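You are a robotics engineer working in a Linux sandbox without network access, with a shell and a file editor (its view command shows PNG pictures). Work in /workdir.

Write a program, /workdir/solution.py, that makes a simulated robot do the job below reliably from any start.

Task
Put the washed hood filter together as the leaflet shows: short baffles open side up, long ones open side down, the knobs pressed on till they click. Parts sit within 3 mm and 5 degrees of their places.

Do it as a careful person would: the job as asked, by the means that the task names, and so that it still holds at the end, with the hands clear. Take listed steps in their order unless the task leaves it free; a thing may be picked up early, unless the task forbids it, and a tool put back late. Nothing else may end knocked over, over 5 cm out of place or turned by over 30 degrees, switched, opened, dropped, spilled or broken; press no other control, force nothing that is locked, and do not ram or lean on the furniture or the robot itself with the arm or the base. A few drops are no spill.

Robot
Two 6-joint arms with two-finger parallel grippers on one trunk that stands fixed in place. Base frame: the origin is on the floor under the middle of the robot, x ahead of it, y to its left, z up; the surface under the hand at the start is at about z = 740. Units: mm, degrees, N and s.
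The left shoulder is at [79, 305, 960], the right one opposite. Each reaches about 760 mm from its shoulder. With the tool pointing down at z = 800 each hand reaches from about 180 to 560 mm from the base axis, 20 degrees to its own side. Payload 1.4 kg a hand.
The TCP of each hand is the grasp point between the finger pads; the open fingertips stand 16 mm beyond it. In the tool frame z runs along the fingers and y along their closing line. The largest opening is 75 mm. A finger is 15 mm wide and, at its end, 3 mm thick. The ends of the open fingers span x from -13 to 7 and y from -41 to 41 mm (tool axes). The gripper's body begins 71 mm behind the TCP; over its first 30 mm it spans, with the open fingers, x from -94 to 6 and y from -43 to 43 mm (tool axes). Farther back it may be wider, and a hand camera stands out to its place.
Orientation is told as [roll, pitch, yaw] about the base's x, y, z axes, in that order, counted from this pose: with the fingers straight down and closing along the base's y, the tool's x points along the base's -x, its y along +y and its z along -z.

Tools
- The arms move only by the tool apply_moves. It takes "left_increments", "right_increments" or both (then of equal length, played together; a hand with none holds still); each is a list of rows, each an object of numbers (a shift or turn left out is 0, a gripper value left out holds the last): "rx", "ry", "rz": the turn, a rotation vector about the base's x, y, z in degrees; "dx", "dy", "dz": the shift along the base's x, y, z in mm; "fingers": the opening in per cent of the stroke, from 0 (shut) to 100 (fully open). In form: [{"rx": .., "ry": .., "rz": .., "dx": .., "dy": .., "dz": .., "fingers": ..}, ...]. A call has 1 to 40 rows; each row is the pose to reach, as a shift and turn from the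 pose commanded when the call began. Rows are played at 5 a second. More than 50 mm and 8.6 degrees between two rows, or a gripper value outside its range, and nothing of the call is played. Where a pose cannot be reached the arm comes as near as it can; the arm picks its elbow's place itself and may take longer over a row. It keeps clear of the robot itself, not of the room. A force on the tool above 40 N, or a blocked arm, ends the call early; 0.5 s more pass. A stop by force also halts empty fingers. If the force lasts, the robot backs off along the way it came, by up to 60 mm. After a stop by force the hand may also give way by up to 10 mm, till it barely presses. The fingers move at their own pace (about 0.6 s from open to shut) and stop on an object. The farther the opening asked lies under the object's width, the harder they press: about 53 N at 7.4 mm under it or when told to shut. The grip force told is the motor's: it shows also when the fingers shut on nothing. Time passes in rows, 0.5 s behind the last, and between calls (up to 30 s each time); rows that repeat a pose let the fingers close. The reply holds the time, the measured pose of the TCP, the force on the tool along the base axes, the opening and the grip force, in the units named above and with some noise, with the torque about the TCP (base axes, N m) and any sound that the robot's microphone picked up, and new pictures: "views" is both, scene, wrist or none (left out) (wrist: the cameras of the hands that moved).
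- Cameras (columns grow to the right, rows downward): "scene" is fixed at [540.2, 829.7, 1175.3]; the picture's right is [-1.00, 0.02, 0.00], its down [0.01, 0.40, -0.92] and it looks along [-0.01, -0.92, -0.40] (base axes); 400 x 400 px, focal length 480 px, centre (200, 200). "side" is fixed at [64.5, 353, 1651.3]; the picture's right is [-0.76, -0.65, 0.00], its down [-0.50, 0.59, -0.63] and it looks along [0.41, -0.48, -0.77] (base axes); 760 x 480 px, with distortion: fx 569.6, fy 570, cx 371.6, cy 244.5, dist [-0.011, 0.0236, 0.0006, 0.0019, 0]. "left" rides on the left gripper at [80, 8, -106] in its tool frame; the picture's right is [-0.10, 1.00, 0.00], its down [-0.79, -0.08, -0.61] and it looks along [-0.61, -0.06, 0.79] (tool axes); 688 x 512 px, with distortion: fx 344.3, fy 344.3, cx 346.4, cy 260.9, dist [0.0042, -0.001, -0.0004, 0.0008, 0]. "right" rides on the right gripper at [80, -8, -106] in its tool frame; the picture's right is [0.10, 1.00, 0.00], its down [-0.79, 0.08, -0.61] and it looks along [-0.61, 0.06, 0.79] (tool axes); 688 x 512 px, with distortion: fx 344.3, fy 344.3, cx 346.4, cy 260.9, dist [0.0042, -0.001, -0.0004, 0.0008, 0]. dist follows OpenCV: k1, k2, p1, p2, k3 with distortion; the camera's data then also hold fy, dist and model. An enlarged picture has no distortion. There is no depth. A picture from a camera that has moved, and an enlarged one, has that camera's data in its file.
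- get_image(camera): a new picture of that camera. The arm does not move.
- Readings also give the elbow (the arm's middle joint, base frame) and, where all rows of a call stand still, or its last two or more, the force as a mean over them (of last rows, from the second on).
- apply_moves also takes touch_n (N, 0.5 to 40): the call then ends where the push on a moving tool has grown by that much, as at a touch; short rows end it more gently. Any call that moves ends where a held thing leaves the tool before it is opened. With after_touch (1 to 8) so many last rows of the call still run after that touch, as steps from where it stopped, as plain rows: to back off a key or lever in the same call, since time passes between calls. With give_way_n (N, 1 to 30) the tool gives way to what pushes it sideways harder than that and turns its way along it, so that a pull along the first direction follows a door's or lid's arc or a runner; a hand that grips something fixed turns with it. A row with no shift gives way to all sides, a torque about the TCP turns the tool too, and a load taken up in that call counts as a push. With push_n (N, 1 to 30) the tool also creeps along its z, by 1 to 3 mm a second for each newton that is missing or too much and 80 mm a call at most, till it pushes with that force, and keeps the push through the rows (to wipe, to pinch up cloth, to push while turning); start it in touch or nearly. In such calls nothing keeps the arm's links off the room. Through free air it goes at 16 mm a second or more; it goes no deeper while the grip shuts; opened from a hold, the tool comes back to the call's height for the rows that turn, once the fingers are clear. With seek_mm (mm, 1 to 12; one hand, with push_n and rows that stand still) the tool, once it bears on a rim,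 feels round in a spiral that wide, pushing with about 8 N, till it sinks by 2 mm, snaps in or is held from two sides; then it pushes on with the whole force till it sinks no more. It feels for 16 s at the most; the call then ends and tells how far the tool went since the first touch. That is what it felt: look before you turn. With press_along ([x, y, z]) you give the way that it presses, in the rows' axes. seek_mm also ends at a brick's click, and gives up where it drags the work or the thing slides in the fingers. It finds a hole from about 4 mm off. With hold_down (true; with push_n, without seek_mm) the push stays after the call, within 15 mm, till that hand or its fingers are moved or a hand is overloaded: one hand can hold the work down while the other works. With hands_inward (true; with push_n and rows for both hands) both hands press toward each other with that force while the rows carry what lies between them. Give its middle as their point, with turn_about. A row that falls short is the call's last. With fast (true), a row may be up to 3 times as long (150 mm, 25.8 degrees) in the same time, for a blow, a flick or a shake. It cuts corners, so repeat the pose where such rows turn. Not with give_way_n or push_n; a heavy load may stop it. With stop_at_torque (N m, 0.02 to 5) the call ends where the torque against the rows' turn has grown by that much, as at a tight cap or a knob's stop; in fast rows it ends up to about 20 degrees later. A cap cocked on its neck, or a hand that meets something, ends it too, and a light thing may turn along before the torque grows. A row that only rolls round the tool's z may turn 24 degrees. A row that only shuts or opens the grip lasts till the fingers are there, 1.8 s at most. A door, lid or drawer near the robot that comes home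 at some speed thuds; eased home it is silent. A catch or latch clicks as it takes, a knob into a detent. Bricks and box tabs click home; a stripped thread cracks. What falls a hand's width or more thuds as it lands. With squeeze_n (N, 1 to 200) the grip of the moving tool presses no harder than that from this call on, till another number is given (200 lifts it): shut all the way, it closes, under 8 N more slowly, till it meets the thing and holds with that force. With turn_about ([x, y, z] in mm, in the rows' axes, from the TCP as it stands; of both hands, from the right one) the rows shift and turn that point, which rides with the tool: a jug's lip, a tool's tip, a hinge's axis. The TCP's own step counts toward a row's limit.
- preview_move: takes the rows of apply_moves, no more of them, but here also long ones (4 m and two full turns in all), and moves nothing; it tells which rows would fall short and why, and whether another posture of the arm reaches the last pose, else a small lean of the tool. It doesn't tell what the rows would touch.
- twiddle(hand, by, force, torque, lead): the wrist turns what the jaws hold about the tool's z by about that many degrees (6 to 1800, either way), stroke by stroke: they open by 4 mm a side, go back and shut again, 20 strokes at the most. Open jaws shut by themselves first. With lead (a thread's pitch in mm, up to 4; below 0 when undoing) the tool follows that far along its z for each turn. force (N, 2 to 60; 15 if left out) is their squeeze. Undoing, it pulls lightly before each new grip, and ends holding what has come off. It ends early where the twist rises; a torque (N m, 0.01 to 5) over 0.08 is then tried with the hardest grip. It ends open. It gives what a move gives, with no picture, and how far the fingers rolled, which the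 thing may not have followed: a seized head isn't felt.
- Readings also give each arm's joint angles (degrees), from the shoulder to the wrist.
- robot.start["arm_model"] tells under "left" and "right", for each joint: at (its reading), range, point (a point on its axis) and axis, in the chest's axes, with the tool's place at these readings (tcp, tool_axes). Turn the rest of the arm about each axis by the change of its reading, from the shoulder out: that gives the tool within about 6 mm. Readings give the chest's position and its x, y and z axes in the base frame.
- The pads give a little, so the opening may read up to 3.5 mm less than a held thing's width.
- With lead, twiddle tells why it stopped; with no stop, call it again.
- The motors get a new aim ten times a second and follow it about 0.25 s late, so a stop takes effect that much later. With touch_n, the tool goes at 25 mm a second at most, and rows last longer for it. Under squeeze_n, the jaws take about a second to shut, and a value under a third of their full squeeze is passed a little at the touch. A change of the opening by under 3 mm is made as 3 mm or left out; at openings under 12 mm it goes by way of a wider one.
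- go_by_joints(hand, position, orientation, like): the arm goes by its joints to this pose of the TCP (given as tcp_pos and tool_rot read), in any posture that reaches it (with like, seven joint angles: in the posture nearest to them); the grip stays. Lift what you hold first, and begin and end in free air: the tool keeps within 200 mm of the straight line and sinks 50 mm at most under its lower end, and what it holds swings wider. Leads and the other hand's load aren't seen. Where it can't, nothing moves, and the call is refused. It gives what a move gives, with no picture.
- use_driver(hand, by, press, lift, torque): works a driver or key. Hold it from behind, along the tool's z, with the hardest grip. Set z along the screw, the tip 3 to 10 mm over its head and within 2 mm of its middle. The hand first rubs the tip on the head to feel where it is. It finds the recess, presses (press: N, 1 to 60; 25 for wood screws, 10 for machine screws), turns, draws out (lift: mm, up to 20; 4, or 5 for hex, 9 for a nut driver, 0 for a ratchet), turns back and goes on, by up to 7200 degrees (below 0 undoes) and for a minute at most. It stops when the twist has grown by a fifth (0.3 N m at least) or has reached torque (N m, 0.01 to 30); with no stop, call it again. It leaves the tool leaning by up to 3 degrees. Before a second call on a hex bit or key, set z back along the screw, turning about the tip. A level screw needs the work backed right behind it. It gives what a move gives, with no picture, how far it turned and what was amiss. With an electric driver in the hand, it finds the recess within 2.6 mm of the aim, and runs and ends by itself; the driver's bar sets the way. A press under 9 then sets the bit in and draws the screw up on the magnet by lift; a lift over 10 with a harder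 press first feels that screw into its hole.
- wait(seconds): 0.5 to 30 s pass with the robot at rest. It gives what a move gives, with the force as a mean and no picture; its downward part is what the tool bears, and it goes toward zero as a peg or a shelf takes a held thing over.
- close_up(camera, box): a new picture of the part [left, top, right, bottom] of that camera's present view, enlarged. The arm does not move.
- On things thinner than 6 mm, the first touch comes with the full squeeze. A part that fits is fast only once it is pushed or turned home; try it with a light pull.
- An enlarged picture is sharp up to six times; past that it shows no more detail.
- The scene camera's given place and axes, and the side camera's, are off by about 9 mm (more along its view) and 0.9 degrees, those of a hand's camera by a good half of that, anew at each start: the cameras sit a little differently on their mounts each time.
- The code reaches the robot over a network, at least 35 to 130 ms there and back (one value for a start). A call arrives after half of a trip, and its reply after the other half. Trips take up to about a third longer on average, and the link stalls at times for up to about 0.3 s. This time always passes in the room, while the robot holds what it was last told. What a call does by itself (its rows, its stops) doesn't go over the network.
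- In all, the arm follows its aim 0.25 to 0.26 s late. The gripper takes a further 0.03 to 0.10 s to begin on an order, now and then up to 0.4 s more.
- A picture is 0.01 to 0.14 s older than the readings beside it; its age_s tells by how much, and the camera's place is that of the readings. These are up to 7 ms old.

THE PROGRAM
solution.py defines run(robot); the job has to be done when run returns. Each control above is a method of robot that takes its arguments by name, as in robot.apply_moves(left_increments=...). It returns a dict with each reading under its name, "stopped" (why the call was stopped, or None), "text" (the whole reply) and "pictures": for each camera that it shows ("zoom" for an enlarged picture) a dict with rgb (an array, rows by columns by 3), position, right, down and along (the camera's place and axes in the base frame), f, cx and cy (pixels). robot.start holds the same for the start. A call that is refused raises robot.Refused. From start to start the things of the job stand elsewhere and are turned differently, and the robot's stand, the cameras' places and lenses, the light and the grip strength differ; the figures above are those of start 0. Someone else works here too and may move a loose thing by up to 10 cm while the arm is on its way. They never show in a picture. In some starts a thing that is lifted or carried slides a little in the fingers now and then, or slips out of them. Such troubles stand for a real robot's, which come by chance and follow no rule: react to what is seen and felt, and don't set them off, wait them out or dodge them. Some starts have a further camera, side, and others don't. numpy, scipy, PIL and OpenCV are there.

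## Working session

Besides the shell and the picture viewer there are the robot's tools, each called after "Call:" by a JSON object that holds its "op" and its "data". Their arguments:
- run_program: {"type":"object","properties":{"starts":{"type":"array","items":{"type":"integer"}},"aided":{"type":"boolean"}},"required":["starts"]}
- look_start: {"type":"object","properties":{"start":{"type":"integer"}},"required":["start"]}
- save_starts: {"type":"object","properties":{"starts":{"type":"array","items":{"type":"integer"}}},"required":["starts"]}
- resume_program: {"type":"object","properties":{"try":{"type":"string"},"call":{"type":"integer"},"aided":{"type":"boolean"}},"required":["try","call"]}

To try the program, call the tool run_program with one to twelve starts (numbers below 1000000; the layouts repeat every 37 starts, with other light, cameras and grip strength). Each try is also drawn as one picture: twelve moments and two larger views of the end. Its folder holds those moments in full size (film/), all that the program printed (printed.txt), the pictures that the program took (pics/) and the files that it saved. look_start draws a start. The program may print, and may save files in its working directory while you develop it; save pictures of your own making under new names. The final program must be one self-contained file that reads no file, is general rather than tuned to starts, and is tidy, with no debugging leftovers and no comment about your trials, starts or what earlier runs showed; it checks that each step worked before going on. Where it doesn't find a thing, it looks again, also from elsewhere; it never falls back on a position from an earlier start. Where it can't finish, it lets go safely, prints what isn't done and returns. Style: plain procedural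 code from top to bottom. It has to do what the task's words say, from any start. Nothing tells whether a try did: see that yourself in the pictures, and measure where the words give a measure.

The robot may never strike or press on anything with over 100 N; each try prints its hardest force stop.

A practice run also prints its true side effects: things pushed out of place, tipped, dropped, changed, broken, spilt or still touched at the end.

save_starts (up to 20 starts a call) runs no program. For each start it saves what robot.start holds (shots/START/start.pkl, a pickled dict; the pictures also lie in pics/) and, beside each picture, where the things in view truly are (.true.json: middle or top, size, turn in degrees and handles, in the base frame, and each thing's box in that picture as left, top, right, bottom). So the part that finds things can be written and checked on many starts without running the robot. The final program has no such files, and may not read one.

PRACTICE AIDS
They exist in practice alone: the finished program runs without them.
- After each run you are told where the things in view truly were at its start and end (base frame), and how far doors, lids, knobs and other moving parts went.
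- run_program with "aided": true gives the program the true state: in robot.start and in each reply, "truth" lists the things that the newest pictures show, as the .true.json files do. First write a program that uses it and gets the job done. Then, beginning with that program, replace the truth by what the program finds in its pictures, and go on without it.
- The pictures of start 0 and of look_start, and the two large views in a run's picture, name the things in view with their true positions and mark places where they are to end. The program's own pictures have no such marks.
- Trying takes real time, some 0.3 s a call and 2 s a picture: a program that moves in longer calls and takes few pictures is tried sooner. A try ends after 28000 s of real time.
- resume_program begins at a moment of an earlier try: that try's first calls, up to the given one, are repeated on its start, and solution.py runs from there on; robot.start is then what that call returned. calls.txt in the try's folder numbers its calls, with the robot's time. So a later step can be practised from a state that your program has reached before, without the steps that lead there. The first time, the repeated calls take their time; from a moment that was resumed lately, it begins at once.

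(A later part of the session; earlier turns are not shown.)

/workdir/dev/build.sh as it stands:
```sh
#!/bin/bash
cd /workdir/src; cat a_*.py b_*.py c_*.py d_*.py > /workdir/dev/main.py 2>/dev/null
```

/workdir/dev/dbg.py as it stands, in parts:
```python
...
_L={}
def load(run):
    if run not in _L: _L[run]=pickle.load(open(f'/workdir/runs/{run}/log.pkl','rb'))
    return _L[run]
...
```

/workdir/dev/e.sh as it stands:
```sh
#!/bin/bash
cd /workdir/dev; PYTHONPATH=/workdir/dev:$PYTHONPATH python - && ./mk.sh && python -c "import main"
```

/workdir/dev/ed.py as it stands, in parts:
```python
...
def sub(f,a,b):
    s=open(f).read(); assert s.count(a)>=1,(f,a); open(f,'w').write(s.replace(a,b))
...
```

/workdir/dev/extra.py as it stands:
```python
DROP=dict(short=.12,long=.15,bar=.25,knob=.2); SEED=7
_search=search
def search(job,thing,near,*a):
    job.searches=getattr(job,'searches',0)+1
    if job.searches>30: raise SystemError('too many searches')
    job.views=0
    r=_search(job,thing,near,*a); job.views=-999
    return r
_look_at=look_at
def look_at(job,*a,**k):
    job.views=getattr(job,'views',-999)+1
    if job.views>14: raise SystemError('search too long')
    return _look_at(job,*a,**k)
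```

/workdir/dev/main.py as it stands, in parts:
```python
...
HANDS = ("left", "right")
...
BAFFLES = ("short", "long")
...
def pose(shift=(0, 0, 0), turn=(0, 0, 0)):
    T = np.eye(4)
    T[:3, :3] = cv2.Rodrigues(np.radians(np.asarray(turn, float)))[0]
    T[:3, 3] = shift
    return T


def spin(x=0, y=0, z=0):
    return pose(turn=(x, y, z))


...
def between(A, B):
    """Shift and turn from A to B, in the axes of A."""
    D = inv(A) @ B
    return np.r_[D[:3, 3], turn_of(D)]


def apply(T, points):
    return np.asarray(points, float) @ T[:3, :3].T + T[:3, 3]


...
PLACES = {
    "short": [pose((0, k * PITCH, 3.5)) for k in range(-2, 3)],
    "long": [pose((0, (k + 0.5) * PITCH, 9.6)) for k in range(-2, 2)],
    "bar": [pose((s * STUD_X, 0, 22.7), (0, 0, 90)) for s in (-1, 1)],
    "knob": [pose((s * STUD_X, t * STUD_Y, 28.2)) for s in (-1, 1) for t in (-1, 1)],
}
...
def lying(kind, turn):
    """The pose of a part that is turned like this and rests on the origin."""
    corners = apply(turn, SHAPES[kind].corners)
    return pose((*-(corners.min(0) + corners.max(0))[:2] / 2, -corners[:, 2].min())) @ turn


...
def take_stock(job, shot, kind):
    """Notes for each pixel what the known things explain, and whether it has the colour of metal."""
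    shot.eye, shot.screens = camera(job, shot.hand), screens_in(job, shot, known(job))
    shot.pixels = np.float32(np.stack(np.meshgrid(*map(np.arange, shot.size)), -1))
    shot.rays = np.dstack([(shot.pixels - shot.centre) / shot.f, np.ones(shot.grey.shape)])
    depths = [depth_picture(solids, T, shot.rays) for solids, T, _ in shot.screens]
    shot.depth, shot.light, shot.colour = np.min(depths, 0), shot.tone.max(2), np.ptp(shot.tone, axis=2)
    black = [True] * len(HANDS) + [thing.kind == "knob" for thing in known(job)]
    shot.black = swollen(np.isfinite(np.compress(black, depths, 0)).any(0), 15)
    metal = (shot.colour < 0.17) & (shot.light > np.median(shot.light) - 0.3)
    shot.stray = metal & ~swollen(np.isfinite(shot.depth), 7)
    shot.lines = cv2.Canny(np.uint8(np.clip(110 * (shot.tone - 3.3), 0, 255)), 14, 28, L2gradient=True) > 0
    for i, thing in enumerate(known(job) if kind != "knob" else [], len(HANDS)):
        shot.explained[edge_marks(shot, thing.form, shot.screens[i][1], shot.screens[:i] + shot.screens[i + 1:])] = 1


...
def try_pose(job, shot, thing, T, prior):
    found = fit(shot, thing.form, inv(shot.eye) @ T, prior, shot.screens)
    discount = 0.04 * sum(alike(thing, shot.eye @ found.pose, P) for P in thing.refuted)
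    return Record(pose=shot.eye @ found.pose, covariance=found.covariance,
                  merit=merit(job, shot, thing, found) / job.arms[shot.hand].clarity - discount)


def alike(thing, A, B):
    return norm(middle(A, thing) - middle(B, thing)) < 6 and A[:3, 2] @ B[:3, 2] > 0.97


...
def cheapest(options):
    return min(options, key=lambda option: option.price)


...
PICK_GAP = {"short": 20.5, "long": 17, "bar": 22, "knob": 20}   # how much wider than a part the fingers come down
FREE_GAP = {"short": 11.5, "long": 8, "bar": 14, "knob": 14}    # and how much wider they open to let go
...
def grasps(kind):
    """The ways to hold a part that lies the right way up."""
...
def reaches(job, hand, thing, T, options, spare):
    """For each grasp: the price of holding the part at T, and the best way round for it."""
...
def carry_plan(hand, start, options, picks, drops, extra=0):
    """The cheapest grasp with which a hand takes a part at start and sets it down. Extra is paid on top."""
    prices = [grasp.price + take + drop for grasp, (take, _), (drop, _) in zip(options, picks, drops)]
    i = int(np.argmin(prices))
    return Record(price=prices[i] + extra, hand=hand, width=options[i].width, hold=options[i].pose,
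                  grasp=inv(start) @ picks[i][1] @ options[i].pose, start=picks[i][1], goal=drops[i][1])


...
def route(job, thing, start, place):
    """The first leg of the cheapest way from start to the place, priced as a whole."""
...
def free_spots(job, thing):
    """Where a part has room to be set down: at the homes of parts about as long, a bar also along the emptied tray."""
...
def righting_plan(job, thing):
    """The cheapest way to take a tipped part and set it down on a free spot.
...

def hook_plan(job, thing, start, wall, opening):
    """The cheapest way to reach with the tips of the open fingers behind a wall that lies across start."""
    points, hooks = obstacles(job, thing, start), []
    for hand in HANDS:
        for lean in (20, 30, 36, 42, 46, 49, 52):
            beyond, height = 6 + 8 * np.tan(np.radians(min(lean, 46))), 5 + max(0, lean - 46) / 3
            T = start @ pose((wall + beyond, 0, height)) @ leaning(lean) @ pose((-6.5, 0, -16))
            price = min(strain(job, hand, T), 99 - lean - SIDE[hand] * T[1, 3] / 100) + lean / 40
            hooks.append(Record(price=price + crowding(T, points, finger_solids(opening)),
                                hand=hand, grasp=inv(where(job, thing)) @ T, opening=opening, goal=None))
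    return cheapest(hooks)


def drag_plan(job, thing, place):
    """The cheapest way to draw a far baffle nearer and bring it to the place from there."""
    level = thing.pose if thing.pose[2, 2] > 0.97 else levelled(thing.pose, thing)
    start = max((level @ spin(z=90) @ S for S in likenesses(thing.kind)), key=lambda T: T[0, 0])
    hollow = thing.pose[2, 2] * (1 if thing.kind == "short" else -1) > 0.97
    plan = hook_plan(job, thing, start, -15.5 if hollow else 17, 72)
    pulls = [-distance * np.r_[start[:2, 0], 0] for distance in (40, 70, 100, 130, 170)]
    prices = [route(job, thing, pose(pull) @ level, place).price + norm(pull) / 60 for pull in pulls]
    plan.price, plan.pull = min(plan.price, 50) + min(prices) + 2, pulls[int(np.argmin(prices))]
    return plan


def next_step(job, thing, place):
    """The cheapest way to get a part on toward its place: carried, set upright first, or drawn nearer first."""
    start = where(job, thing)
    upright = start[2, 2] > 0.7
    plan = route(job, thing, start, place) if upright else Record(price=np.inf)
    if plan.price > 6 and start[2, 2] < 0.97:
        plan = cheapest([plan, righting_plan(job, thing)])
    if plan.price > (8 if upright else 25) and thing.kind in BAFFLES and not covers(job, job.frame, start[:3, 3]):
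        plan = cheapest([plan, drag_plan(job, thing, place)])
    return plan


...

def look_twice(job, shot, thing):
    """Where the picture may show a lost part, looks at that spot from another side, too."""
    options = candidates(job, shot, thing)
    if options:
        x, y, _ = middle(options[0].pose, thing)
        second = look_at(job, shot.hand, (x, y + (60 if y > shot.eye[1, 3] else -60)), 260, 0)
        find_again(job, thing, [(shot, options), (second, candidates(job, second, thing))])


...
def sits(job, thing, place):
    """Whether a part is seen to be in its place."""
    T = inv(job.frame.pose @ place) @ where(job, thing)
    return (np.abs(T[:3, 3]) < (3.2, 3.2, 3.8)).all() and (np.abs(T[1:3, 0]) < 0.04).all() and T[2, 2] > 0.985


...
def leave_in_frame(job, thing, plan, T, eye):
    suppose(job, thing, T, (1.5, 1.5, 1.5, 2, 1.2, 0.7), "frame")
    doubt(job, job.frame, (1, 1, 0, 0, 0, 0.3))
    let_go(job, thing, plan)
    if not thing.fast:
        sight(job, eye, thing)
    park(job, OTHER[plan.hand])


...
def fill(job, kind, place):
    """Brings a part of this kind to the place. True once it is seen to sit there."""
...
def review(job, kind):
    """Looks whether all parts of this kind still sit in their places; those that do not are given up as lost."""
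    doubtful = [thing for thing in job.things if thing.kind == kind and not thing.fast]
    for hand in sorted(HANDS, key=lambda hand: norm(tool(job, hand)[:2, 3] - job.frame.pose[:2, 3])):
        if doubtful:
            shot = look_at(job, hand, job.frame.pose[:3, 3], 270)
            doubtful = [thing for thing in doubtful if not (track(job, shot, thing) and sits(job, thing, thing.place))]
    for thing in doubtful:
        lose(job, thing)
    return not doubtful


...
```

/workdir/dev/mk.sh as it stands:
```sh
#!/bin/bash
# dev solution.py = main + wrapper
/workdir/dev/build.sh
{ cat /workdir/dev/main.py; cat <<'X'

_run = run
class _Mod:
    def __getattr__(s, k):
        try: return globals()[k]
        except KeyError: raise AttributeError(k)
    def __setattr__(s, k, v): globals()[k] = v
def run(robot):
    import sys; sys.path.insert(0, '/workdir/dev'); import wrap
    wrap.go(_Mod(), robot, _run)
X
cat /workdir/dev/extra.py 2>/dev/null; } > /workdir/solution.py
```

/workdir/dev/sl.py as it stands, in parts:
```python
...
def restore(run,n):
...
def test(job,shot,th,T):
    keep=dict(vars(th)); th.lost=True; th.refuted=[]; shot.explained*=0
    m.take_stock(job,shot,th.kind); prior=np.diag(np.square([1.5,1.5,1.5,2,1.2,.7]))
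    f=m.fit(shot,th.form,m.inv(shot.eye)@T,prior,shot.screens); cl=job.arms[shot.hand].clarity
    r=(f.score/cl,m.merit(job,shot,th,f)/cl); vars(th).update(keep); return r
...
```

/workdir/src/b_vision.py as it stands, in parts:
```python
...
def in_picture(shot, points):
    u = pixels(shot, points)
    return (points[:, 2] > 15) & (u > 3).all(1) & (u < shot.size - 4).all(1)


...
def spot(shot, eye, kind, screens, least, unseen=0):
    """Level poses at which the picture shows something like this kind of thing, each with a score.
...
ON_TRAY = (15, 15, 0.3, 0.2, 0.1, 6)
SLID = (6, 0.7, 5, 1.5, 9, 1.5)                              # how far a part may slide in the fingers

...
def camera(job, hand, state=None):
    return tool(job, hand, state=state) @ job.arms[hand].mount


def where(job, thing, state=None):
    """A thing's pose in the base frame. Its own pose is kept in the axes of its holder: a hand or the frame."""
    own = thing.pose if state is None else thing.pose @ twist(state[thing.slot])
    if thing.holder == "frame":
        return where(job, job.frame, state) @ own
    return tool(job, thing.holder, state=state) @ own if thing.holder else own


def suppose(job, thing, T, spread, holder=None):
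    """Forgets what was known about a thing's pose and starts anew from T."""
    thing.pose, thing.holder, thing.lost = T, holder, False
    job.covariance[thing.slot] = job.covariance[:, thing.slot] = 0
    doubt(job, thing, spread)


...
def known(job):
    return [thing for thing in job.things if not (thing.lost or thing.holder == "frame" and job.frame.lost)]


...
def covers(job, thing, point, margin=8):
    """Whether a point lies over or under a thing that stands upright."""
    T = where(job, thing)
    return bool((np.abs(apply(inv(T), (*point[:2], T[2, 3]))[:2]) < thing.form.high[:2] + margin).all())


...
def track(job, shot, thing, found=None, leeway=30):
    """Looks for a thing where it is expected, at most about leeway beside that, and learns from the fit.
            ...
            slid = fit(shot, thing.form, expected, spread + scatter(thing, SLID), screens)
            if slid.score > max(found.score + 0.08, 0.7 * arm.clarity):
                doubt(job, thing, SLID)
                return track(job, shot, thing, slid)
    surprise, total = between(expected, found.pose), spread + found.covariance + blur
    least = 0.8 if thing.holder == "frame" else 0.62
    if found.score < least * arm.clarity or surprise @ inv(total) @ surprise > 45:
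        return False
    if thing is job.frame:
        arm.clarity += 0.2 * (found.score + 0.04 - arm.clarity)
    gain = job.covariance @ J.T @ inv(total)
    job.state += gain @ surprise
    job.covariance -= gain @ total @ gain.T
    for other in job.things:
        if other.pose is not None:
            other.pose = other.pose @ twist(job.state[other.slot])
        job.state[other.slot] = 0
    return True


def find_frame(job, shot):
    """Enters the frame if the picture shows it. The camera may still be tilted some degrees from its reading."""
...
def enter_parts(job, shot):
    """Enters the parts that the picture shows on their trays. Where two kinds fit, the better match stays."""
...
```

```bash
cd /workdir; cat dev/wrap.py; cat dev/ed.py; ls runs | tail -12; grep -n "PLAN" runs/034_start162/trace.txt | tail -12
```

```text
"""dev wrapper: logs calls, tracks and plans"""
import sys, pickle, time, traceback, numpy as np, cv2
np.set_printoptions(precision=1,suppress=True,linewidth=200)
class Proxy:
    def __init__(s,robot,log):
        s.r=robot; s.start=robot.start; s.Refused=robot.Refused; s.log=log; s.n=0; s.keep('start',{},robot.start)
    def keep(s,name,kw,r):
        d=dict(r); d['pictures']={c:{**p,'rgb':cv2.imencode('.png',p['rgb'],[cv2.IMWRITE_PNG_COMPRESSION,1])[1]} for c,p in (r.get('pictures') or {}).items() if c in('left','right','zoom')}
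        s.log['calls'].append((name,kw,d))
    def __getattr__(s,name):
        def f(**kw):
            if s.n>s.log.get('cap',900): raise SystemError('call cap')
            t0=time.time(); cutk=None
            if name=='apply_moves' and s.log.get('drop') is not None:
                (key,rows),=kw.items(); u=s.log.pop('drop'); cutk=int(min(len(rows),4+u*(len(rows)-2))); w=s.log['calls'][-1][2][key.split('_')[0]+'_width']
                kw={key:[dict(x,fingers=(w+22)/.75) if i>=cutk-2 else x for i,x in enumerate(rows[:cutk])]}; s.r.apply_moves(**kw); s.log['say'](f"   INJECT row {cutk} of {len(rows)}"); kw={key:[{'fingers':0}]}
            r=getattr(s.r,name)(**kw)
            if cutk: r=dict(r,stopped='injected: the held thing left the tool')
            s.log.setdefault('dt',[]).append((name,time.time()-t0,r.get('t'))); s.n+=1; s.keep(name,kw,r)
            if r.get('stopped'): s.log['say'](f"   STOP {r['stopped']}")
            for l in r.get('text','').splitlines():
                if not l.startswith(('stops so far','stopped in','left_','right_','chest','t:','taken','left joints','right joints')) and l.strip(): s.log['say']('   TEXT '+l[:260]); continue
                if 'sound' in l.lower() or 'click' in l.lower() or 'thud' in l.lower(): s.log['say']('   HEARD '+l[:150])
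            return r
        return f
def instrument(m,log,robot):
    say=log['say']; G={}
    def wrap(name,before=None,after=None):
        f=getattr(m,name,None)
        if f is None: return
        def g(*a,**k):
            if before: before(*a,**k)
            r=f(*a,**k)
            if after: after(r,*a,**k)
            return r
        setattr(m,name,g)
    nm=lambda job,t:f"{t.kind}{[i for i,x in enumerate(job.things) if x is t][0]}"
    wrap('begin',after=lambda r,*a:log.__setitem__('job',r))
    wrap('fit',after=lambda r,shot,form,T,prior,screens=():G.update(fit=(r,T,prior,screens)))
    def tr(r,job,shot,thing,found=None,*a,**k):
        f,T,prior,scr=G['fit']; f=found or f; d=m.between(T,f.pose)
        log['tracks'].append(dict(call=robot.n,kind=thing.kind,name=nm(job,thing),T0=T,T=f.pose,score=f.score,ok=r,prior=prior,cov=f.covariance,held=thing.holder if thing.holder in m.HANDS else None,hand=shot.hand,scr=[(s,p,g) for s,p,g in scr],world=m.where(job,thing),frame=job.frame.pose,state=job.state.copy()))
        if f.score>0 or thing is not job.frame: say(f"     #{len(log['tracks'])-1} {shot.hand[0]} {nm(job,thing)}{'*' if thing.holder in m.HANDS else ''} {'ok' if r else 'NO'} {f.score:.2f} {d if found is None else 'new'}")
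    wrap('track',after=tr)
    def snap(r,job,hand): log.setdefault('snaps',{})[robot.n]=pickle.dumps(dict(things=[{k:v for k,v in vars(t).items() if k!='form'} for t in job.things],state=job.state,cov=np.float32(job.covariance) if any(t.lost for t in job.things) else None))
    wrap('photo',after=snap)
    def st(r,job,hand,T,*a,**k): say(f"    settle n={robot.n-G['n']} {m.between(T,m.tool(job,hand))[:3]@T[:3,:3].T}")
    wrap('settle',lambda *a,**k:G.update(n=robot.n),st)
    def gdesc(g): return f"g={g[:3,3]} z={g[:3,2]*10}"
    inframe=lambda job,t:m.between(job.frame.pose,m.where(job,t))
    wrap('pick',lambda job,t,p:say(f" pick {p.hand} {nm(job,t)} at {m.where(job,t)[:3,3]} up={m.where(job,t)[2,2]:.2f} {gdesc(p.grasp)} price {p.price:.1f}"),lambda r,job,t,p:say(f"  picked {r} w={job.reply[p.hand+'_width']}"))
    for n in('put_in','put_by'): wrap(n,lambda job,t,p,*a,n=n:say(f" {n} {nm(job,t)} to {(a[0] if a else p.goal)[:3,3]}"),lambda r,job,t,p,*a:say(f"  put {inframe(job,t)} lost={t.lost} holder={t.holder}"))
    def lu(r,job,t,p,goal,h,*a): say(f"   lined {r} "+str(m.between(m.raised(job.frame.pose@goal,h),m.where(job,t)))+" sd "+str(np.sqrt(np.diag(job.covariance)[t.slot])))
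    wrap('line_up',after=lu)
    rnd=np.random.default_rng(int(abs(robot.start['left_tcp_pos'][0])*10)+getattr(m,'SEED',0))
    def inj(r,job,t,p):
        if r and G.get('dropped') is not t and rnd.random()<getattr(m,'DROP',{}).get(t.kind,0): log['drop']=rnd.random()**.7; G['dropped']=t
    wrap('pick',after=inj)
    off=lambda job,hand,T:(m.tool(job,hand)-T)[:3,3]
    wrap('lower',after=lambda r,job,hand,T,*a:say(f"   lowered {r} {off(job,hand,T)} F={job.reply[hand+'_wrist_force']}"))
    wrap('press_on',after=lambda r,job,hand,T,*a:say(f"   pressed {r} {off(job,hand,T)} F={job.reply[hand+'_wrist_force']}"))
    def mv(r,job,hand,P,opening=None,force=None):
        if force is not None: say(f"    force {np.array(force)} at {m.tool(job,hand)[:3,3]} off {off(job,hand,P[-1])} F={job.reply[hand+'_wrist_force']}")
        elif np.max(np.abs(job.arms[hand].trim))>1.75: say(f"    TRIM {hand} {job.arms[hand].trim}")
    wrap('move',after=mv)
    def wr(r,job,t,T):
        if np.abs(r-T).max()>.01: say(f"    TILT {m.between(T,r)}")
    wrap('within_reach',after=wr)
    wrap('drag',lambda job,t,p:say(f" drag {p.hand} {nm(job,t)} at {t.pose[:3,3]} by {p.pull} price {p.price:.1f}"))
    wrap('search',lambda job,t,near,*a:say(f" SEARCH {nm(job,t)} near {near}"),lambda r,job,t,*a:say(f"  FOUND {r} {m.between(np.eye(4),m.where(job,t)) if r else ''}"))
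    wrap('fill',lambda job,k,P,*a:say(f"FILL {k} {P[:3,3]} t={job.reply['t']:.0f}"),lambda r,*a:log['res'].append(bool(r)))
    wrap('review',after=lambda r,job,k:say(f"REVIEW {k} {r} "+' '.join(str(m.between(t.place,t.pose)[:3]) for t in job.things if t.kind==k and t.place is not None)))
    wrap('survey',after=lambda r,job:say(f"SURVEY {len(r)} "+' '.join(f"{t.kind[0]}{t.pose[:2,3].round()}" for t in m.known(job))))
def go(m,robot,entry=None):
    log=dict(calls=[],tracks=[],res=[]); out=open('trace.txt','w',buffering=1); t0=time.time()
    px=None
    log['say']=lambda s:print(f"{px.n if px else 0:4d} {s}",file=out)
    px=Proxy(robot,log); instrument(m,log,px)
    try: (entry or m.run)(px)
    except Exception: log['say'](traceback.format_exc()); print(traceback.format_exc()[-600:])
    finally:
        print('res',''.join('+' if r else '-' for r in log['res']),'calls',px.n,'real',round(time.time()-t0),'in calls',round(sum(d[1] for d in log.get('dt',[]))),'cpu',round(time.process_time())); log.pop('say'); job=log.pop('job',None)
        if job is not None: job.robot=None; job.reply=None; log['job']=job
        pickle.dump(log,open('log.pkl','wb'))
A,B,C,D=['/workdir/src/'+x for x in('a_geometry.py','b_vision.py','c_motion.py','d_job.py')]
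W='/workdir/dev/wrap.py'
def sub(f,a,b):
    s=open(f).read(); assert s.count(a)>=1,(f,a); open(f,'w').write(s.replace(a,b))
def cut(f,a,b,new):
    s=open(f).read(); i=s.index(a); j=s.index(b,i) if b else len(s); open(f,'w').write(s[:i]+new+s[j:])
F='/workdir/src/b_w_find.py'
033_start128
033_start129
033_start130
033_start89
034_start148
034_start150
034_start151
034_start154
034_start156
034_start159
034_start161
034_start162
```

```bash
cd /workdir; grep -hE " pick .*up=(-|0\.[0-8])" runs/0[23]*/trace.txt | sed 's/g=.*price/price/' | awk '{print $4,$0}' | sort | cut -c1-120; grep -nE "pick|FOUND|SEARCH|drag|INJECT|REVIEW" runs/034_start162/trace.txt | sed -n '14,60p' | cut -c1-150
```

```text
bar10   19  pick left bar10 at [417.7 147.6 773.3] up=-0.93 price 11.2
bar10  283  pick left bar10 at [364.8   2.9 751.9] up=0.44 price 5.5
bar10  286  pick left bar10 at [533.6  72.4 777.1] up=-0.31 price 13.2
bar10  340  pick left bar10 at [373.5  71.8 767.5] up=-0.47 price 15.3
bar10  340  pick left bar10 at [417.6 147.  773.3] up=-0.93 price 9.5
bar11    4  pick left bar11 at [363.4  83.4 762.1] up=-0.39 price 9.3
bar11   21  pick left bar11 at [459.  433.  773.8] up=-0.39 price 7.2
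bar11   35  pick left bar11 at [460.  430.7 773.1] up=-0.39 price 9.0
bar11   47  pick left bar11 at [460.5 430.4 772.4] up=-0.38 price 8.7
bar11   60  pick left bar11 at [460.7 429.6 770.3] up=-0.38 price 8.9
bar11   75  pick left bar11 at [458.2 429.3 772.5] up=-0.38 price 9.2
bar11  262  pick left bar11 at [363.9  81.8 760.8] up=-0.37 price 10.4
bar11  275  pick left bar11 at [361.5  85.3 765.1] up=-0.40 price 10.4
bar11  294  pick left bar11 at [584.4 460.9 774. ] up=-0.75 price 6.8
bar11  460  pick left bar11 at [493.4  17.9 776.7] up=-0.30 price 9.8
bar11  478  pick left bar11 at [339.   69.7 755.2] up=-0.32 price 6.0
bar11  501  pick left bar11 at [341.2  63.1 755. ] up=-0.18 price 5.7
bar11  519  pick left bar11 at [355.3  56.9 753.8] up=0.20 price 5.5
knob13    4  pick left knob13 at [521.9  -3.3 766. ] up=0.54 price 5.7
knob13  422  pick right knob13 at [614.1 -24.8 760.4] up=-0.03 price 5.3
knob13  428  pick right knob13 at [620.7 -28.  757.3] up=0.05 price 6.6
knob13  448  pick right knob13 at [617.9 -26.8 757.9] up=0.01 price 11.7
knob13  467  pick right knob13 at [ 315.1 -209.   753.2] up=0.17 price 4.7
knob13  470  pick right knob13 at [ 470.8 -168.9  746.7] up=0.14 price 5.2
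knob15  463  pick right knob15 at [ 394.2 -143.   751.3] up=0.08 price 4.6
long8  355  pick left long8 at [589.4 -86.  763.9] up=-1.00 price 14.2
long9    4  pick left long9 at [ 561.4 -162.2  762.4] up=-0.98 price 13.9
long9    4  pick right long9 at [ 561.6 -162.1  761.9] up=-0.98 price 11.3
long9   25  pick right long9 at [ 418.5 -292.8  752.8] up=-0.99 price 12.2
long9   43  pick right long9 at [ 402.9 -292.9  756.5] up=-1.00 price 7.5
long9   59  pick right long9 at [ 489.4 -284.9  756.3] up=-1.00 price 11.6
short2  275  pick left short2 at [660.3 393.1 762.5] up=0.88 price 6.6
133: 112   picked True w=1.0
152: 126  drag left short5 at [588.9 488.1 744. ] by [-39.3  -7.7  -0. ] price 4.8
158: 137  SEARCH short5 near [545.2 481.5 744. ]
161: 141   FOUND True [546.2 478.8 744.7   0.4  -0.9 -79.1]
162: 141  pick left short5 at [546.2 478.8 744.7] up=1.00 g=[ 28.8 -16.2  21.3] z=[-3.4  0.  -9.4] price 1.1
167: 149   picked True w=1.0
197: 174  drag left short3 at [650.2 497.6 744. ] by [-126.6  -29.4   -0. ] price 6.9
203: 188  SEARCH short3 near [522.1 468.  743.8]
206: 192   FOUND True [526.5 467.1 744.7   0.2  -1.1 -76.9]
207: 192  pick left short3 at [526.5 467.1 744.7] up=1.00 g=[28.8 16.2 21.3] z=[-3.4  0.  -9.4] price 1.3
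212: 202   picked True w=1.0
232: 215 REVIEW short True [-0.1  0.6  1. ] [ 0.3 -0.4  1.7] [-0.2 -0.5  0.8] [-0.2  0.2  2.1] [ 0.2 -0.1  2.4]
234: 215  pick right long6 at [ 499.1 -256.6  743.9] up=1.00 g=[31.3  0.  20.8] z=[-5.7  0.  -8.2] price 5.2
241: 224   picked True w=33.0
262: 242  pick left long6 at [590.8  25.6 755.1] up=1.00 g=[-31.3  -0.   20.8] z=[ 5.7  0.  -8.2] price 1.2
268: 248   picked False w=51.2
269: 248  SEARCH long6 near [590.8  25.5 754.9]
272: 252   FOUND True [592.   25.1 754.6   0.7  -0.8   3.1]
273: 252  pick left long6 at [592.   25.1 754.6] up=1.00 g=[-31.3  -0.   20.8] z=[ 5.7  0.  -8.2] price 1.2
280: 259   picked True w=33.0
299: 274  pick right long9 at [ 561.5 -248.8  744. ] up=1.00 g=[31.3 -0.  20.8] z=[-5.7  0.  -8.2] price 6.8
306: 284   picked True w=33.0
325: 300  pick left long9 at [593.2  26.4 754.5] up=1.00 g=[-31.3   0.   20.8] z=[ 5.7  0.  -8.2] price 1.3
332: 309   picked True w=33.0
353: 325  drag right long8 at [ 624.5 -248.4  744. ] by [-99.9  -5.2  -0. ] price 8.2
360: 337  SEARCH long8 near [ 521.  -253.5  744. ]
363: 341   FOUND True [ 519.9 -254.   745.8    0.4   -0.9  -86.2]
364: 341  pick right long8 at [ 519.9 -254.   745.8] up=1.00 g=[47.1  0.  20.4] z=[-6.4  0.  -7.7] price 3.4
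371: 349   picked True w=33.0
373: 349    INJECT row 22 of 28
376: 350  SEARCH long8 near [593.4   0.4 820.9]
379: 355   FOUND True [ 589.4  -86.   763.9 -168.8  -57.4   -2.9]
380: 355  pick left long8 at [589.4 -86.  763.9] up=-1.00 g=[-77.6  -7.7  -7. ] z=[2.6 4.8 8.4] price 14.2
387: 364   picked False w=41.6
388: 364  SEARCH long8 near [584.  -79.  769.6]
391: 369   FOUND True [ 595.9  -96.4  768.2 -165.5  -59.3   -4.5]
392: 369  drag right long8 at [595.9 -96.4 768.2] by [-25.4  30.9  -0. ] price 55.0
405: 382  SEARCH long8 near [574.9 -73.5 768.8]
408: 386   FOUND True [ 588.7  -91.1  756.1   20.2 -178.7    4.7]
409: 386  drag right long8 at [588.7 -91.1 756.1] by [-15.6  68.2  -0. ] price 55.2
434: 406  SEARCH long8 near [572.7 -17.6 751.3]
438: 410   FOUND True [574.1 -61.5 755.7 179.9   0.4  -0.2]
439: 410  drag right long8 at [574.1 -61.5 755.7] by [ -0.6 130.   -0. ] price 55.9
467: 430  SEARCH long8 near [573.8  68.1 754.5]
471: 435   FOUND True [581.5 156.6 773.2  -1.9  16.1 174.4]
472: 435  pick left long8 at [581.5 156.6 773.2] up=0.98 g=[30.2 -0.  21.2] z=[-4.7  0.  -8.8] price 0.9
479: 443   picked True w=32.7
```

```bash
cd /workdir; dev/e.sh <<'X'
from ed import *
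# A
sub(F,'''    for i, thing in enumerate(known(job) if kind != "knob" else [], len(HANDS)):
''','''    shot.explained *= 0
    for i, thing in enumerate(known(job) if kind != "knob" else [], len(HANDS)):
''')
sub(F,'''def alike(thing, A, B):''','''def accounts_for(job, shot, thing):
    """Whether a part explains the picture where it is believed to be; mere edges may be those of its neighbours."""
    thing.lost = True
    take_stock(job, shot, thing.kind)
    found = try_pose(job, shot, thing, where(job, thing), np.diag(np.square(SEATED)))
    thing.lost = False
    return found.merit > 0.33


def alike(thing, A, B):''')
sub(B,'''SLID = (6''','''SEATED = (1.5, 1.5, 1.5, 2, 1.2, 0.7)
SLID = (6''')
sub(D,'suppose(job, thing, T, (1.5, 1.5, 1.5, 2, 1.2, 0.7), "frame")','suppose(job, thing, T, SEATED, "frame")')
sub(D,'''            doubtful = [thing for thing in doubtful if not (track(job, shot, thing) and sits(job, thing, thing.place))]
''','''            seated = [track(job, shot, thing) and sits(job, thing, thing.place) for thing in doubtful]
            doubtful = [thing for thing, ok in zip(doubtful, seated) if not (ok and accounts_for(job, shot, thing))]
''')
# B
sub(D,'''        if thing is job.frame:
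            find_frame(job, shot)
        elif thing.pose is None:
            enter_parts(job, shot)
        else:
            look_twice(job, shot, thing)
        if not thing.lost:
            return True
''','''        if not shot.has_frame and (job.frame.lost or in_view(job, shot, job.frame)):
            find_frame(job, shot)
        if thing.lost and not job.frame.lost:
            if thing.pose is None:
                enter_parts(job, shot)
            else:
                look_twice(job, shot, thing)
        if not (thing.lost or job.frame.lost):
            return True
''')
sub(D,'''def look_twice(job, shot, thing):''','''def in_view(job, shot, thing):
    return in_picture(shot, apply(inv(camera(job, shot.hand)) @ where(job, thing), thing.form.points)).mean() > 0.7


def look_twice(job, shot, thing):''')
# C
sub(C,'''def hook_plan(job''','''def shifting_plan(job, thing):
    """The cheapest way to carry a baffle on its back, held like one of the other kind, to a free spot."""
    start, flip, plans = where(job, thing), lying(thing.kind, spin(x=180)), [Record(price=np.inf)]
    options = [Record(price=grasp.price, width=grasp.width, pose=flip @ grasp.pose)
               for grasp in grasps("long" if thing.kind == "short" else "short")]
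    for hand in HANDS:
        picks = reaches(job, hand, thing, start, options, PICK_GAP[thing.kind] - 4)
        for price, T in free_spots(job, thing):
            if norm((T - start)[:2, 3]) > 40:
                drops = reaches(job, hand, thing, T @ flip, options, FREE_GAP[thing.kind])
                plans.append(carry_plan(hand, start, options, picks, drops, 9 + price + abs(T[0, 3] - 440) / 40))
    return cheapest(plans)


def hook_plan(job''')
sub(C,'''    prices = [route(job, thing, pose(pull) @ level, place).price + norm(pull) / 60 for pull in pulls]
''','''    prices = [np.inf if any(covers(job, job.frame, p, 0) for p in apply(pose(pull) @ level, thing.form.corners))
              else route(job, thing, pose(pull) @ level, place).price + norm(pull) / 60 for pull in pulls]
''')
sub(C,'''    if plan.price > (8 if upright else 25)''','''    if plan.price > 12 and start[2, 2] < -0.7 and thing.kind in BAFFLES:
        plan = cheapest([plan, shifting_plan(job, thing)])
    if plan.price > (8 if upright else 25)''')
X
cat > dev/sh1.py <<'X'
from sl import *
for run,n in (('034_start162',355),('034_start162',369),('034_start162',386),('034_start162',410)):
    L=load(run); n2=min(k for k in L['snaps'] if k>n)
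    job,shot=restore(run,n2)
    th=job.things[8]; print(run,n,n2,th.lost,m.between(np.eye(4),m.where(job,th)))
    job.arms['left'].misses=[]; job.arms['right'].misses=[]
    import time; t=time.time()
    for f in (m.righting_plan,m.shifting_plan,lambda j,t:m.drag_plan(j,t,m.PLACES['long'][0])):
        p=f(job,th); print('   ',round(p.price,1),getattr(p,'hand',None),getattr(p,'goal',None)[:3,3] if getattr(p,'goal',None) is not None else None, p.grasp[:3,3] if hasattr(p,'grasp') else '',round(time.time()-t))
        if f is m.shifting_plan and p.price<99:
            keep=th.pose; th.pose=p.goal; q=m.righting_plan(job,th); print('      then righting',q.price); th.pose=keep
X
cd dev; python sh1.py
```

```text
034_start162 355 357 False [ 589.42  -85.97  763.89 -168.83  -57.36   -2.86]
    14.2 left [645.53 498.92 837.66] [-77.64  -7.71  -6.96] 13
    13.4 right [ 500.89 -256.78  756.8 ] [-28.76 -16.2   -8.41] 14
      then righting 6.41401411935576
    inf left None [ 0.29 -8.34 -0.74] 30
034_start162 369 371 False [ 595.95  -96.43  768.25 -165.51  -59.33   -4.49]
    inf None None  13
    13.4 right [ 500.89 -256.78  756.8 ] [-28.76 -16.2   -8.41] 15
      then righting 6.390742378173461
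    inf right None [ 0.24 -8.33  3.46] 31
034_start162 386 388 False [ 588.7   -91.11  756.11   20.21 -178.71    4.7 ]
    inf None None  16
    13.6 right [ 500.89 -256.78  756.8 ] [ 28.76 -16.2   -8.41] 17
      then righting 6.428565322064508
    inf right None [ 0.11  7.42 -9.07] 34
034_start162 410 412 False [574.07 -61.48 755.75 179.85   0.39  -0.24]
    inf None None  13
    13.6 right [ 500.89 -256.78  756.8 ] [-28.76  16.2   -8.41] 15
      then righting 6.434550154221576
    inf right None [-0.04 -8.17 -9.06] 31
```

```bash
cd /workdir; cat dev/extra_resume.py; sed -n '345,356p' runs/034_start162/calls.txt | cut -c1-200; cat runs/034_start162/printed.txt | tail -3
```

```text
CASES='025_start52_260 025_start54_338 013_start0_670 013_start14_169 013_start5_167 017_start12_366 017_start14_195 017_start19_446 017_start6_216 017_start6_233 017_start4_171'.split()
def _run(robot):
    import pickle
    def off(c):
        r=pickle.load(open(f'/workdir/dev/cases/{c}.pkl','rb'))['job'].reply
        return norm(np.subtract(r['left_tcp_pos']+r['right_tcp_pos'],robot.start['left_tcp_pos']+robot.start['right_tcp_pos']))
    c=min(CASES,key=off); print(c,round(off(c),1)); c=pickle.load(open(f'/workdir/dev/cases/{c}.pkl','rb')); job=c['job']
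    job.robot=robot; job.reply=robot.start; robot.log['job']=job
    for t in job.things:
        t.form=SHAPES[t.kind]; t.refuted=[]; t.unseen=0
        if t.place is not None: t.place=[P for P in PLACES[t.kind] if np.allclose(P,t.place,atol=1)][0]
    for h,a in job.arms.items(): a.command=joints(job,h); a.slack=a.trim=0; a.misses=[]; a.casts=[]
    th=job.things[c['i']]; parts=[t for t in job.things if t.kind==th.kind]
    supply=np.mean([t.home[:3,3] for t in parts],axis=0)
    place=[P for P in sorted(PLACES[th.kind],key=lambda P:-norm((job.frame.pose@P)[:3,3]-supply)) if not any(t.place is P for t in parts)][0]
    if search(job,th,th.pose[:3,3]):
        others=[t for t in parts if t is not th and t.place is None]
        for t in others: t.place=0
        print('filled',fill(job,th.kind,place))
345 615.7 s get_image
346 616.9 s apply_moves
347 617.6 s apply_moves
348 618.4 s apply_moves
349 620.0 s apply_moves
350 625.1 s apply_moves
351 626.2 s apply_moves
352 631.4 s apply_moves
353 636.4 s apply_moves
354 636.4 s get_image
355 651.6 s apply_moves
356 651.6 s get_image
The filter is assembled.
res +++++++++++++++ calls 696 real 2142 in calls 1440 cpu 481
```

```bash
cd /workdir/dev; cat > sl2.py <<'X'
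from sl import *
def one(run):
    out=[]
    for l in open(f'/workdir/runs/{run}/trace.txt'):
        k=re.match(r' *(\d+) REVIEW (bar) True',l)
        if not k: continue
        job,shot=restore(run,int(k[1])); kind=k[2]
        for th in job.things:
            if th.kind==kind: out.append((kind,'full',*test(job,shot,th,m.where(job,th)),run,k[1]))
    dbg._L.clear(); return out
if __name__=='__main__':
    import multiprocessing as mp
    runs=[os.path.basename(d) for p in sys.argv[1:] for d in sorted(glob.glob(f'/workdir/runs/{p}*'))]
    with mp.Pool(2) as P: R=sum(P.map(one,runs,1),[])
    print(sorted((round(float(r[3]),2),round(float(r[2]),2),r[4][-3:]) for r in R))
X
python sl2.py 032 033 034
```

```text
[(0.37, 0.9, '130'), (0.38, 0.88, '127'), (0.39, 0.93, '154'), (0.43, 0.95, '112'), (0.49, 0.94, '116'), (0.5, 0.84, '111'), (0.51, 0.56, '128'), (0.54, 0.78, 't89'), (0.54, 1.0, '159'), (0.58, 0.83, '161'), (0.58, 0.84, '150'), (0.58, 0.96, '151'), (0.6, 0.65, 't89'), (0.6, 0.82, '115'), (0.61, 0.68, '127'), (0.61, 0.81, '148'), (0.61, 0.88, '129'), (0.62, 0.67, 't89'), (0.62, 0.68, '161'), (0.62, 0.7, '156'), (0.62, 0.75, 't89'), (0.62, 0.79, '128'), (0.63, 0.7, '130'), (0.63, 0.85, '123'), (0.64, 0.71, '125'), (0.65, 0.87, '162'), (0.65, 0.91, '121'), (0.66, 0.72, '148'), (0.66, 0.73, '115'), (0.66, 0.84, '123'), (0.66, 0.87, '156'), (0.67, 0.74, '112'), (0.67, 0.9, '118'), (0.68, 0.75, '154'), (0.69, 0.75, '123'), (0.69, 0.75, '162'), (0.7, 0.76, '123'), (0.7, 0.92, '125'), (0.72, 0.78, '150'), (0.72, 0.8, '111'), (0.72, 0.81, '116'), (0.74, 0.8, '159'), (0.74, 0.94, 't83'), (0.75, 0.83, '121'), (0.78, 0.84, '129'), (0.78, 0.85, '151'), (0.8, 0.88, 't83'), (0.82, 0.87, '118')]
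```

```bash
cd /workdir; cat dev/cc.py; ls dev/cases; sed -n '371,379p' runs/034_start162/trace.txt | cut -c1-160
```

```text
from dbg import *
import sys,dbg
for run in sys.argv[1:]:
    L=load(run)
    for h in m.HANDS:
        C=[];M=[]
        for n in [0]+photos(run):
            P=L['calls'][n][2]['pictures']
            if h not in P: continue
            rgb=cv2.imdecode(P[h]['rgb'],1).astype(float); c=np.median(rgb[476:510,220:450],axis=(0,1))+1; C.append(c)
            for u in L['tracks']:
                if u['call']==n and u['ok'] and u['kind']=='long' and u['hand']==h and not u['held']:
                    s=m.Record(centre=np.array([P[h]['cx'],P[h]['cy']]),f=P[h]['f']); q=m.pixels(s,m.apply(u['T'],[(x,0,12.8) for x in range(-80,81,8)])).astype(int); q=q[(q>0).all(1)&(q<(688,512)).all(1)]
                    if len(q)>10: M.append(np.median(rgb[q[:,1],q[:,0]],0))
        C=np.array(C); r=np.log(C[:,0]/C[:,2]); M=np.array(M).reshape(-1,3); rm=np.log(M[:,0]/M[:,2])
        print(run,h[0],'level',C.mean().round(),'R/B first %.2f survey %.2f pct'%(r[0],np.median(r[:7])),np.percentile(r,[0,5,25,50,75,95,100]),'metal',np.percentile(rm,[10,50,90]) if len(M) else '')
    dbg._L.clear()
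011_start0_39.pkl
011_start14_98.pkl
011_start1_144.pkl
011_start4_112.pkl
011_start4_195.pkl
011_start5_120.pkl
011_start5_151.pkl
011_start5_160.pkl
011_start5_286.pkl
011_start5_446.pkl
011_start5_472.pkl
011_start8_132.pkl
011_start9_57.pkl
011_start9_86.pkl
013_start0_174.pkl
013_start0_387.pkl
013_start0_435.pkl
013_start0_547.pkl
013_start0_670.pkl
013_start0_674.pkl
013_start14_126.pkl
013_start14_169.pkl
013_start1_150.pkl
013_start5_130.pkl
013_start5_167.pkl
013_start5_55.pkl
013_start7_133.pkl
013_start7_317.pkl
013_start7_609.pkl
013_start7_732.pkl
013_start8_147.pkl
013_start8_157.pkl
013_start8_325.pkl
013_start9_138.pkl
013_start9_156.pkl
013_start9_190.pkl
013_start9_207.pkl
013_start9_362.pkl
013_start9_581.pkl
013_start9_93.pkl
015_start0_168.pkl
015_start0_259.pkl
015_start0_290.pkl
015_start0_31.pkl
015_start11_149.pkl
015_start11_285.pkl
015_start11_316.pkl
015_start11_96.pkl
015_start14_135.pkl
015_start14_166.pkl
015_start14_327.pkl
015_start14_374.pkl
015_start18_154.pkl
015_start18_364.pkl
015_start1_144.pkl
015_start1_175.pkl
015_start1_258.pkl
015_start1_290.pkl
015_start1_306.pkl
015_start5_118.pkl
015_start5_140.pkl
015_start5_288.pkl
015_start5_70.pkl
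015_start7_123.pkl
015_start7_269.pkl
015_start9_110.pkl
015_start9_157.pkl
015_start9_173.pkl
015_start9_189.pkl
015_start9_202.pkl
015_start9_324.pkl
015_start9_497.pkl
015_start9_502.pkl
015_start9_507.pkl
015_start9_77.pkl
016_start10_36.pkl
016_start10_38.pkl
016_start10_45.pkl
017_start10_38.pkl
017_start10_40.pkl
017_start12_140.pkl
017_start12_220.pkl
017_start12_305.pkl
017_start12_337.pkl
017_start12_366.pkl
017_start12_369.pkl
017_start12_374.pkl
017_start12_377.pkl
017_start12_38.pkl
017_start12_380.pkl
017_start12_383.pkl
017_start12_65.pkl
017_start14_129.pkl
017_start14_164.pkl
017_start14_195.pkl
017_start14_200.pkl
017_start14_204.pkl
017_start14_208.pkl
017_start14_328.pkl
017_start14_333.pkl
017_start19_110.pkl
017_start19_146.pkl
017_start19_221.pkl
017_start19_249.pkl
017_start19_288.pkl
017_start19_361.pkl
017_start19_405.pkl
017_start19_446.pkl
017_start19_449.pkl
017_start2_109.pkl
017_start2_142.pkl
017_start2_232.pkl
017_start2_283.pkl
017_start2_315.pkl
017_start3_130.pkl
017_start3_223.pkl
017_start3_254.pkl
017_start3_264.pkl
017_start3_373.pkl
017_start3_406.pkl
017_start3_55.pkl
017_start4_139.pkl
017_start4_171.pkl
017_start4_201.pkl
017_start6_153.pkl
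017_start6_182.pkl
017_start6_216.pkl
017_start6_233.pkl
017_start6_249.pkl
017_start6_54.pkl
017_start6_98.pkl
025_start41_144.pkl
025_start41_146.pkl
025_start41_260.pkl
025_start41_262.pkl
025_start41_272.pkl
025_start41_274.pkl
025_start41_335.pkl
025_start41_337.pkl
025_start41_445.pkl
025_start41_447.pkl
025_start41_69.pkl
025_start41_71.pkl
025_start43_192.pkl
025_start43_194.pkl
025_start43_253.pkl
025_start43_255.pkl
025_start43_287.pkl
025_start43_289.pkl
025_start43_370.pkl
025_start43_372.pkl
025_start47_131.pkl
025_start47_133.pkl
025_start47_144.pkl
025_start47_146.pkl
025_start47_161.pkl
025_start47_163.pkl
025_start47_174.pkl
025_start47_176.pkl
025_start47_251.pkl
025_start47_253.pkl
025_start47_304.pkl
025_start47_306.pkl
025_start47_392.pkl
025_start47_394.pkl
025_start47_405.pkl
025_start47_407.pkl
025_start47_450.pkl
025_start47_453.pkl
025_start47_455.pkl
025_start47_458.pkl
025_start47_460.pkl
025_start47_476.pkl
025_start47_478.pkl
025_start47_494.pkl
025_start47_496.pkl
025_start47_499.pkl
025_start47_501.pkl
025_start47_517.pkl
025_start47_519.pkl
025_start47_534.pkl
025_start47_536.pkl
025_start47_585.pkl
025_start47_587.pkl
025_start47_684.pkl
025_start47_686.pkl
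025_start47_96.pkl
025_start47_98.pkl
025_start49_116.pkl
025_start49_118.pkl
025_start49_154.pkl
025_start49_156.pkl
025_start49_209.pkl
025_start49_211.pkl
025_start49_284.pkl
025_start49_286.pkl
025_start49_301.pkl
025_start49_303.pkl
025_start49_420.pkl
025_start49_422.pkl
025_start49_426.pkl
025_start49_428.pkl
025_start49_436.pkl
025_start49_438.pkl
025_start49_441.pkl
025_start49_443.pkl
025_start49_446.pkl
025_start49_448.pkl
025_start49_46.pkl
025_start49_465.pkl
025_start49_467.pkl
025_start49_48.pkl
025_start49_480.pkl
025_start49_482.pkl
025_start52_151.pkl
025_start52_153.pkl
025_start52_205.pkl
025_start52_207.pkl
025_start52_260.pkl
025_start52_262.pkl
025_start52_273.pkl
025_start52_275.pkl
025_start52_292.pkl
025_start52_294.pkl
025_start52_309.pkl
025_start52_312.pkl
025_start52_315.pkl
025_start52_317.pkl
025_start52_46.pkl
025_start52_48.pkl
025_start54_141.pkl
025_start54_143.pkl
025_start54_153.pkl
025_start54_155.pkl
025_start54_193.pkl
025_start54_195.pkl
025_start54_197.pkl
025_start54_199.pkl
025_start54_276.pkl
025_start54_278.pkl
025_start54_338.pkl
025_start54_340.pkl
025_start54_35.pkl
025_start54_356.pkl
025_start54_359.pkl
025_start54_362.pkl
025_start54_364.pkl
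025_start54_37.pkl
025_start54_68.pkl
025_start54_70.pkl
029_start52_19.pkl
029_start52_2.pkl
029_start52_21.pkl
029_start52_33.pkl
029_start52_35.pkl
029_start52_4.pkl
029_start52_45.pkl
029_start52_47.pkl
029_start52_58.pkl
029_start52_60.pkl
029_start52_73.pkl
029_start52_75.pkl
029_start52_92.pkl
029_start52_94.pkl
030_start54_17.pkl
030_start54_19.pkl
030_start54_2.pkl
030_start54_34.pkl
030_start54_36.pkl
030_start54_4.pkl
st_025_start54.pkl
st_025_start83.pkl
 349   picked True w=33.0
 349  put_in long8 to [ -0.  -26.    9.6]
 349    INJECT row 22 of 28
 350    STOP injected: the held thing left the tool
 350   put [  -0.8 -102.8   76.4  -10.2   11.6   16. ] lost=False holder=right
 350  SEARCH long8 near [593.4   0.4 820.9]
 353      #199 l frame0 ok 0.67 [-0.1  1.5  0.1 -0.   0.3  0.1]
 355      #200 l frame0 ok 0.68 [-0.7 -0.6  1.  -0.2  0.1 -0.4]
 355   FOUND True [ 589.4  -86.   763.9 -168.8  -57.4   -2.9]
```

```bash
cd /workdir; dev/e.sh <<'X'
from ed import *
sub(D,'''            seated = [track(job, shot, thing) and sits(job, thing, thing.place) for thing in doubtful]
            doubtful = [thing for thing, ok in zip(doubtful, seated) if not (ok and accounts_for(job, shot, thing))]
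''','''            seated = [track(job, shot, thing) and sits(job, thing, thing.place) for thing in doubtful]
            doubtful = [thing for thing, fits in zip(doubtful, seated)
                        if not fits or kind in BAFFLES and not accounts_for(job, shot, thing)]
''')
sub(F,'"""Whether a part explains the picture where it is believed to be; mere edges may be those of its neighbours."""','"""Whether a baffle explains the picture where it is believed to be; edges alone may be its neighbours\'."""')
X
cd dev; cat > mkcase.py <<'X'
from sl import *
run,n,i=sys.argv[1],int(sys.argv[2]),int(sys.argv[3])
job,shot=restore(run,n)
print([(t.kind,t.lost,t.holder,t.place is not None) for t in job.things])
pickle.dump(dict(job=job,i=i),open(f'cases/{run}_{n}.pkl','wb'))
X
python mkcase.py 034_start162 353 8
cp extra.py extra_inj.py
sed -e "s/^CASES=.*/CASES=['034_start162_353']/" extra_resume.py > extra.py
cat >> extra.py <<'X'
        print('review',review(job,th.kind))
X
sed -i 's/for t in others: t.place=0/pass/; s/a.casts=\[\]/pass/' extra.py; tail -12 extra.py; ./mk.sh
```

```text
[('frame', False, None, False), ('short', False, 'frame', True), ('short', False, 'frame', True), ('short', False, 'frame', True), ('short', False, 'frame', True), ('short', False, 'frame', True), ('long', False, 'frame', True), ('long', False, None, False), ('long', True, None, False), ('long', False, 'frame', True), ('bar', False, None, False), ('bar', False, None, False), ('knob', False, None, False), ('knob', False, None, False), ('knob', False, None, False), ('knob', False, None, False)]
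    for t in job.things:
        t.form=SHAPES[t.kind]; t.refuted=[]; t.unseen=0
        if t.place is not None: t.place=[P for P in PLACES[t.kind] if np.allclose(P,t.place,atol=1)][0]
    for h,a in job.arms.items(): a.command=joints(job,h); a.slack=a.trim=0; a.misses=[]; pass
    th=job.things[c['i']]; parts=[t for t in job.things if t.kind==th.kind]
    supply=np.mean([t.home[:3,3] for t in parts],axis=0)
    place=[P for P in sorted(PLACES[th.kind],key=lambda P:-norm((job.frame.pose@P)[:3,3]-supply)) if not any(t.place is P for t in parts)][0]
    if search(job,th,th.pose[:3,3]):
        others=[t for t in parts if t is not th and t.place is None]
        pass
        print('filled',fill(job,th.kind,place))
        print('review',review(job,th.kind))
```

```bash
cd /workdir/dev; python - <<'X'
s=open('extra.py').read()
s=s.replace("        print('review'","""        for P in PLACES[th.kind]:
            if not any(t.place is P for t in parts): print('filled',fill(job,th.kind,P))
        print('review'""")
open('extra.py','w').write(s)
X
./mk.sh
```

```text
(no output)
```

Call:
{"op": "resume_program", "data": {"try": "034_start162", "call": 353, "aided": true}}

```text
start 162: the program ran to its end; ended at 935 s after 102 calls; force stops 0; side effects: none; picture: runs/035_start162/film.png
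truly, at the start (base frame, mm): filter frame middle [623.0, 96.0, 763.0], turned -89.0 degrees; short baffle middle [423.0, 432.0, 750.0], turned 12.0 degrees; short baffle middle [484.0, 448.0, 750.0], turned 10.0 degrees; short baffle middle [547.0, 456.0, 750.0], turned 12.0 degrees; short baffle middle [608.0, 472.0, 750.0], turned 10.0 degrees; short baffle middle [670.0, 480.0, 750.0], turned 12.0 degrees; long baffle middle [504.0, -270.0, 750.0], turned 2.0 degrees; long baffle middle [567.0, -263.0, 750.0], turned 4.0 degrees; long baffle middle [630.0, -264.0, 750.0], turned 2.0 degrees; long baffle middle [692.0, -257.0, 750.0], turned 4.0 degrees; clamp bar middle [394.0, 121.0, 762.0], turned -88.0 degrees; clamp bar middle [442.0, 123.0, 762.0], turned -88.0 degrees; black snap knob middle [437.0, -191.0, 754.0], turned -87.0 degrees; black snap knob middle [439.0, -245.0, 754.0], turned -87.0 degrees; black snap knob middle [442.0, -299.0, 754.0], turned -87.0 degrees; black snap knob middle [445.0, -353.0, 754.0], turned -87.0 degrees
truly, at the end (base frame, mm): filter frame middle [602.0, 88.0, 763.0], turned -89.0 degrees; short baffle middle [605.0, -16.0, 754.0], turned -89.0 degrees; short baffle middle [604.0, 35.0, 754.0], turned -89.0 degrees; short baffle middle [601.0, 88.0, 754.0], turned -89.0 degrees; short baffle middle [601.0, 140.0, 754.0], turned -88.0 degrees; short baffle middle [598.0, 191.0, 754.0], turned -89.0 degrees; long baffle middle [600.0, 165.0, 760.0], turned -89.0 degrees; long baffle middle [602.0, 113.0, 760.0], turned -89.0 degrees; long baffle middle [602.0, 62.0, 760.0], turned -88.0 degrees; long baffle middle [603.0, 10.0, 760.0], turned -89.0 degrees; clamp bar middle [394.0, 121.0, 762.0], turned -88.0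 degrees; clamp bar middle [442.0, 123.0, 762.0], turned -88.0 degrees; black snap knob middle [437.0, -190.0, 754.0], turned -87.0 degrees; black snap knob middle [440.0, -244.0, 754.0], turned -87.0 degrees; black snap knob middle [443.0, -298.0, 754.0], turned -87.0 degrees; black snap knob middle [445.0, -352.0, 754.0], turned -87.0 degrees
034_start162_353 0.4
filled True
filled True
review True
res ++ calls 102 real 358 in calls 178 cpu 178
```

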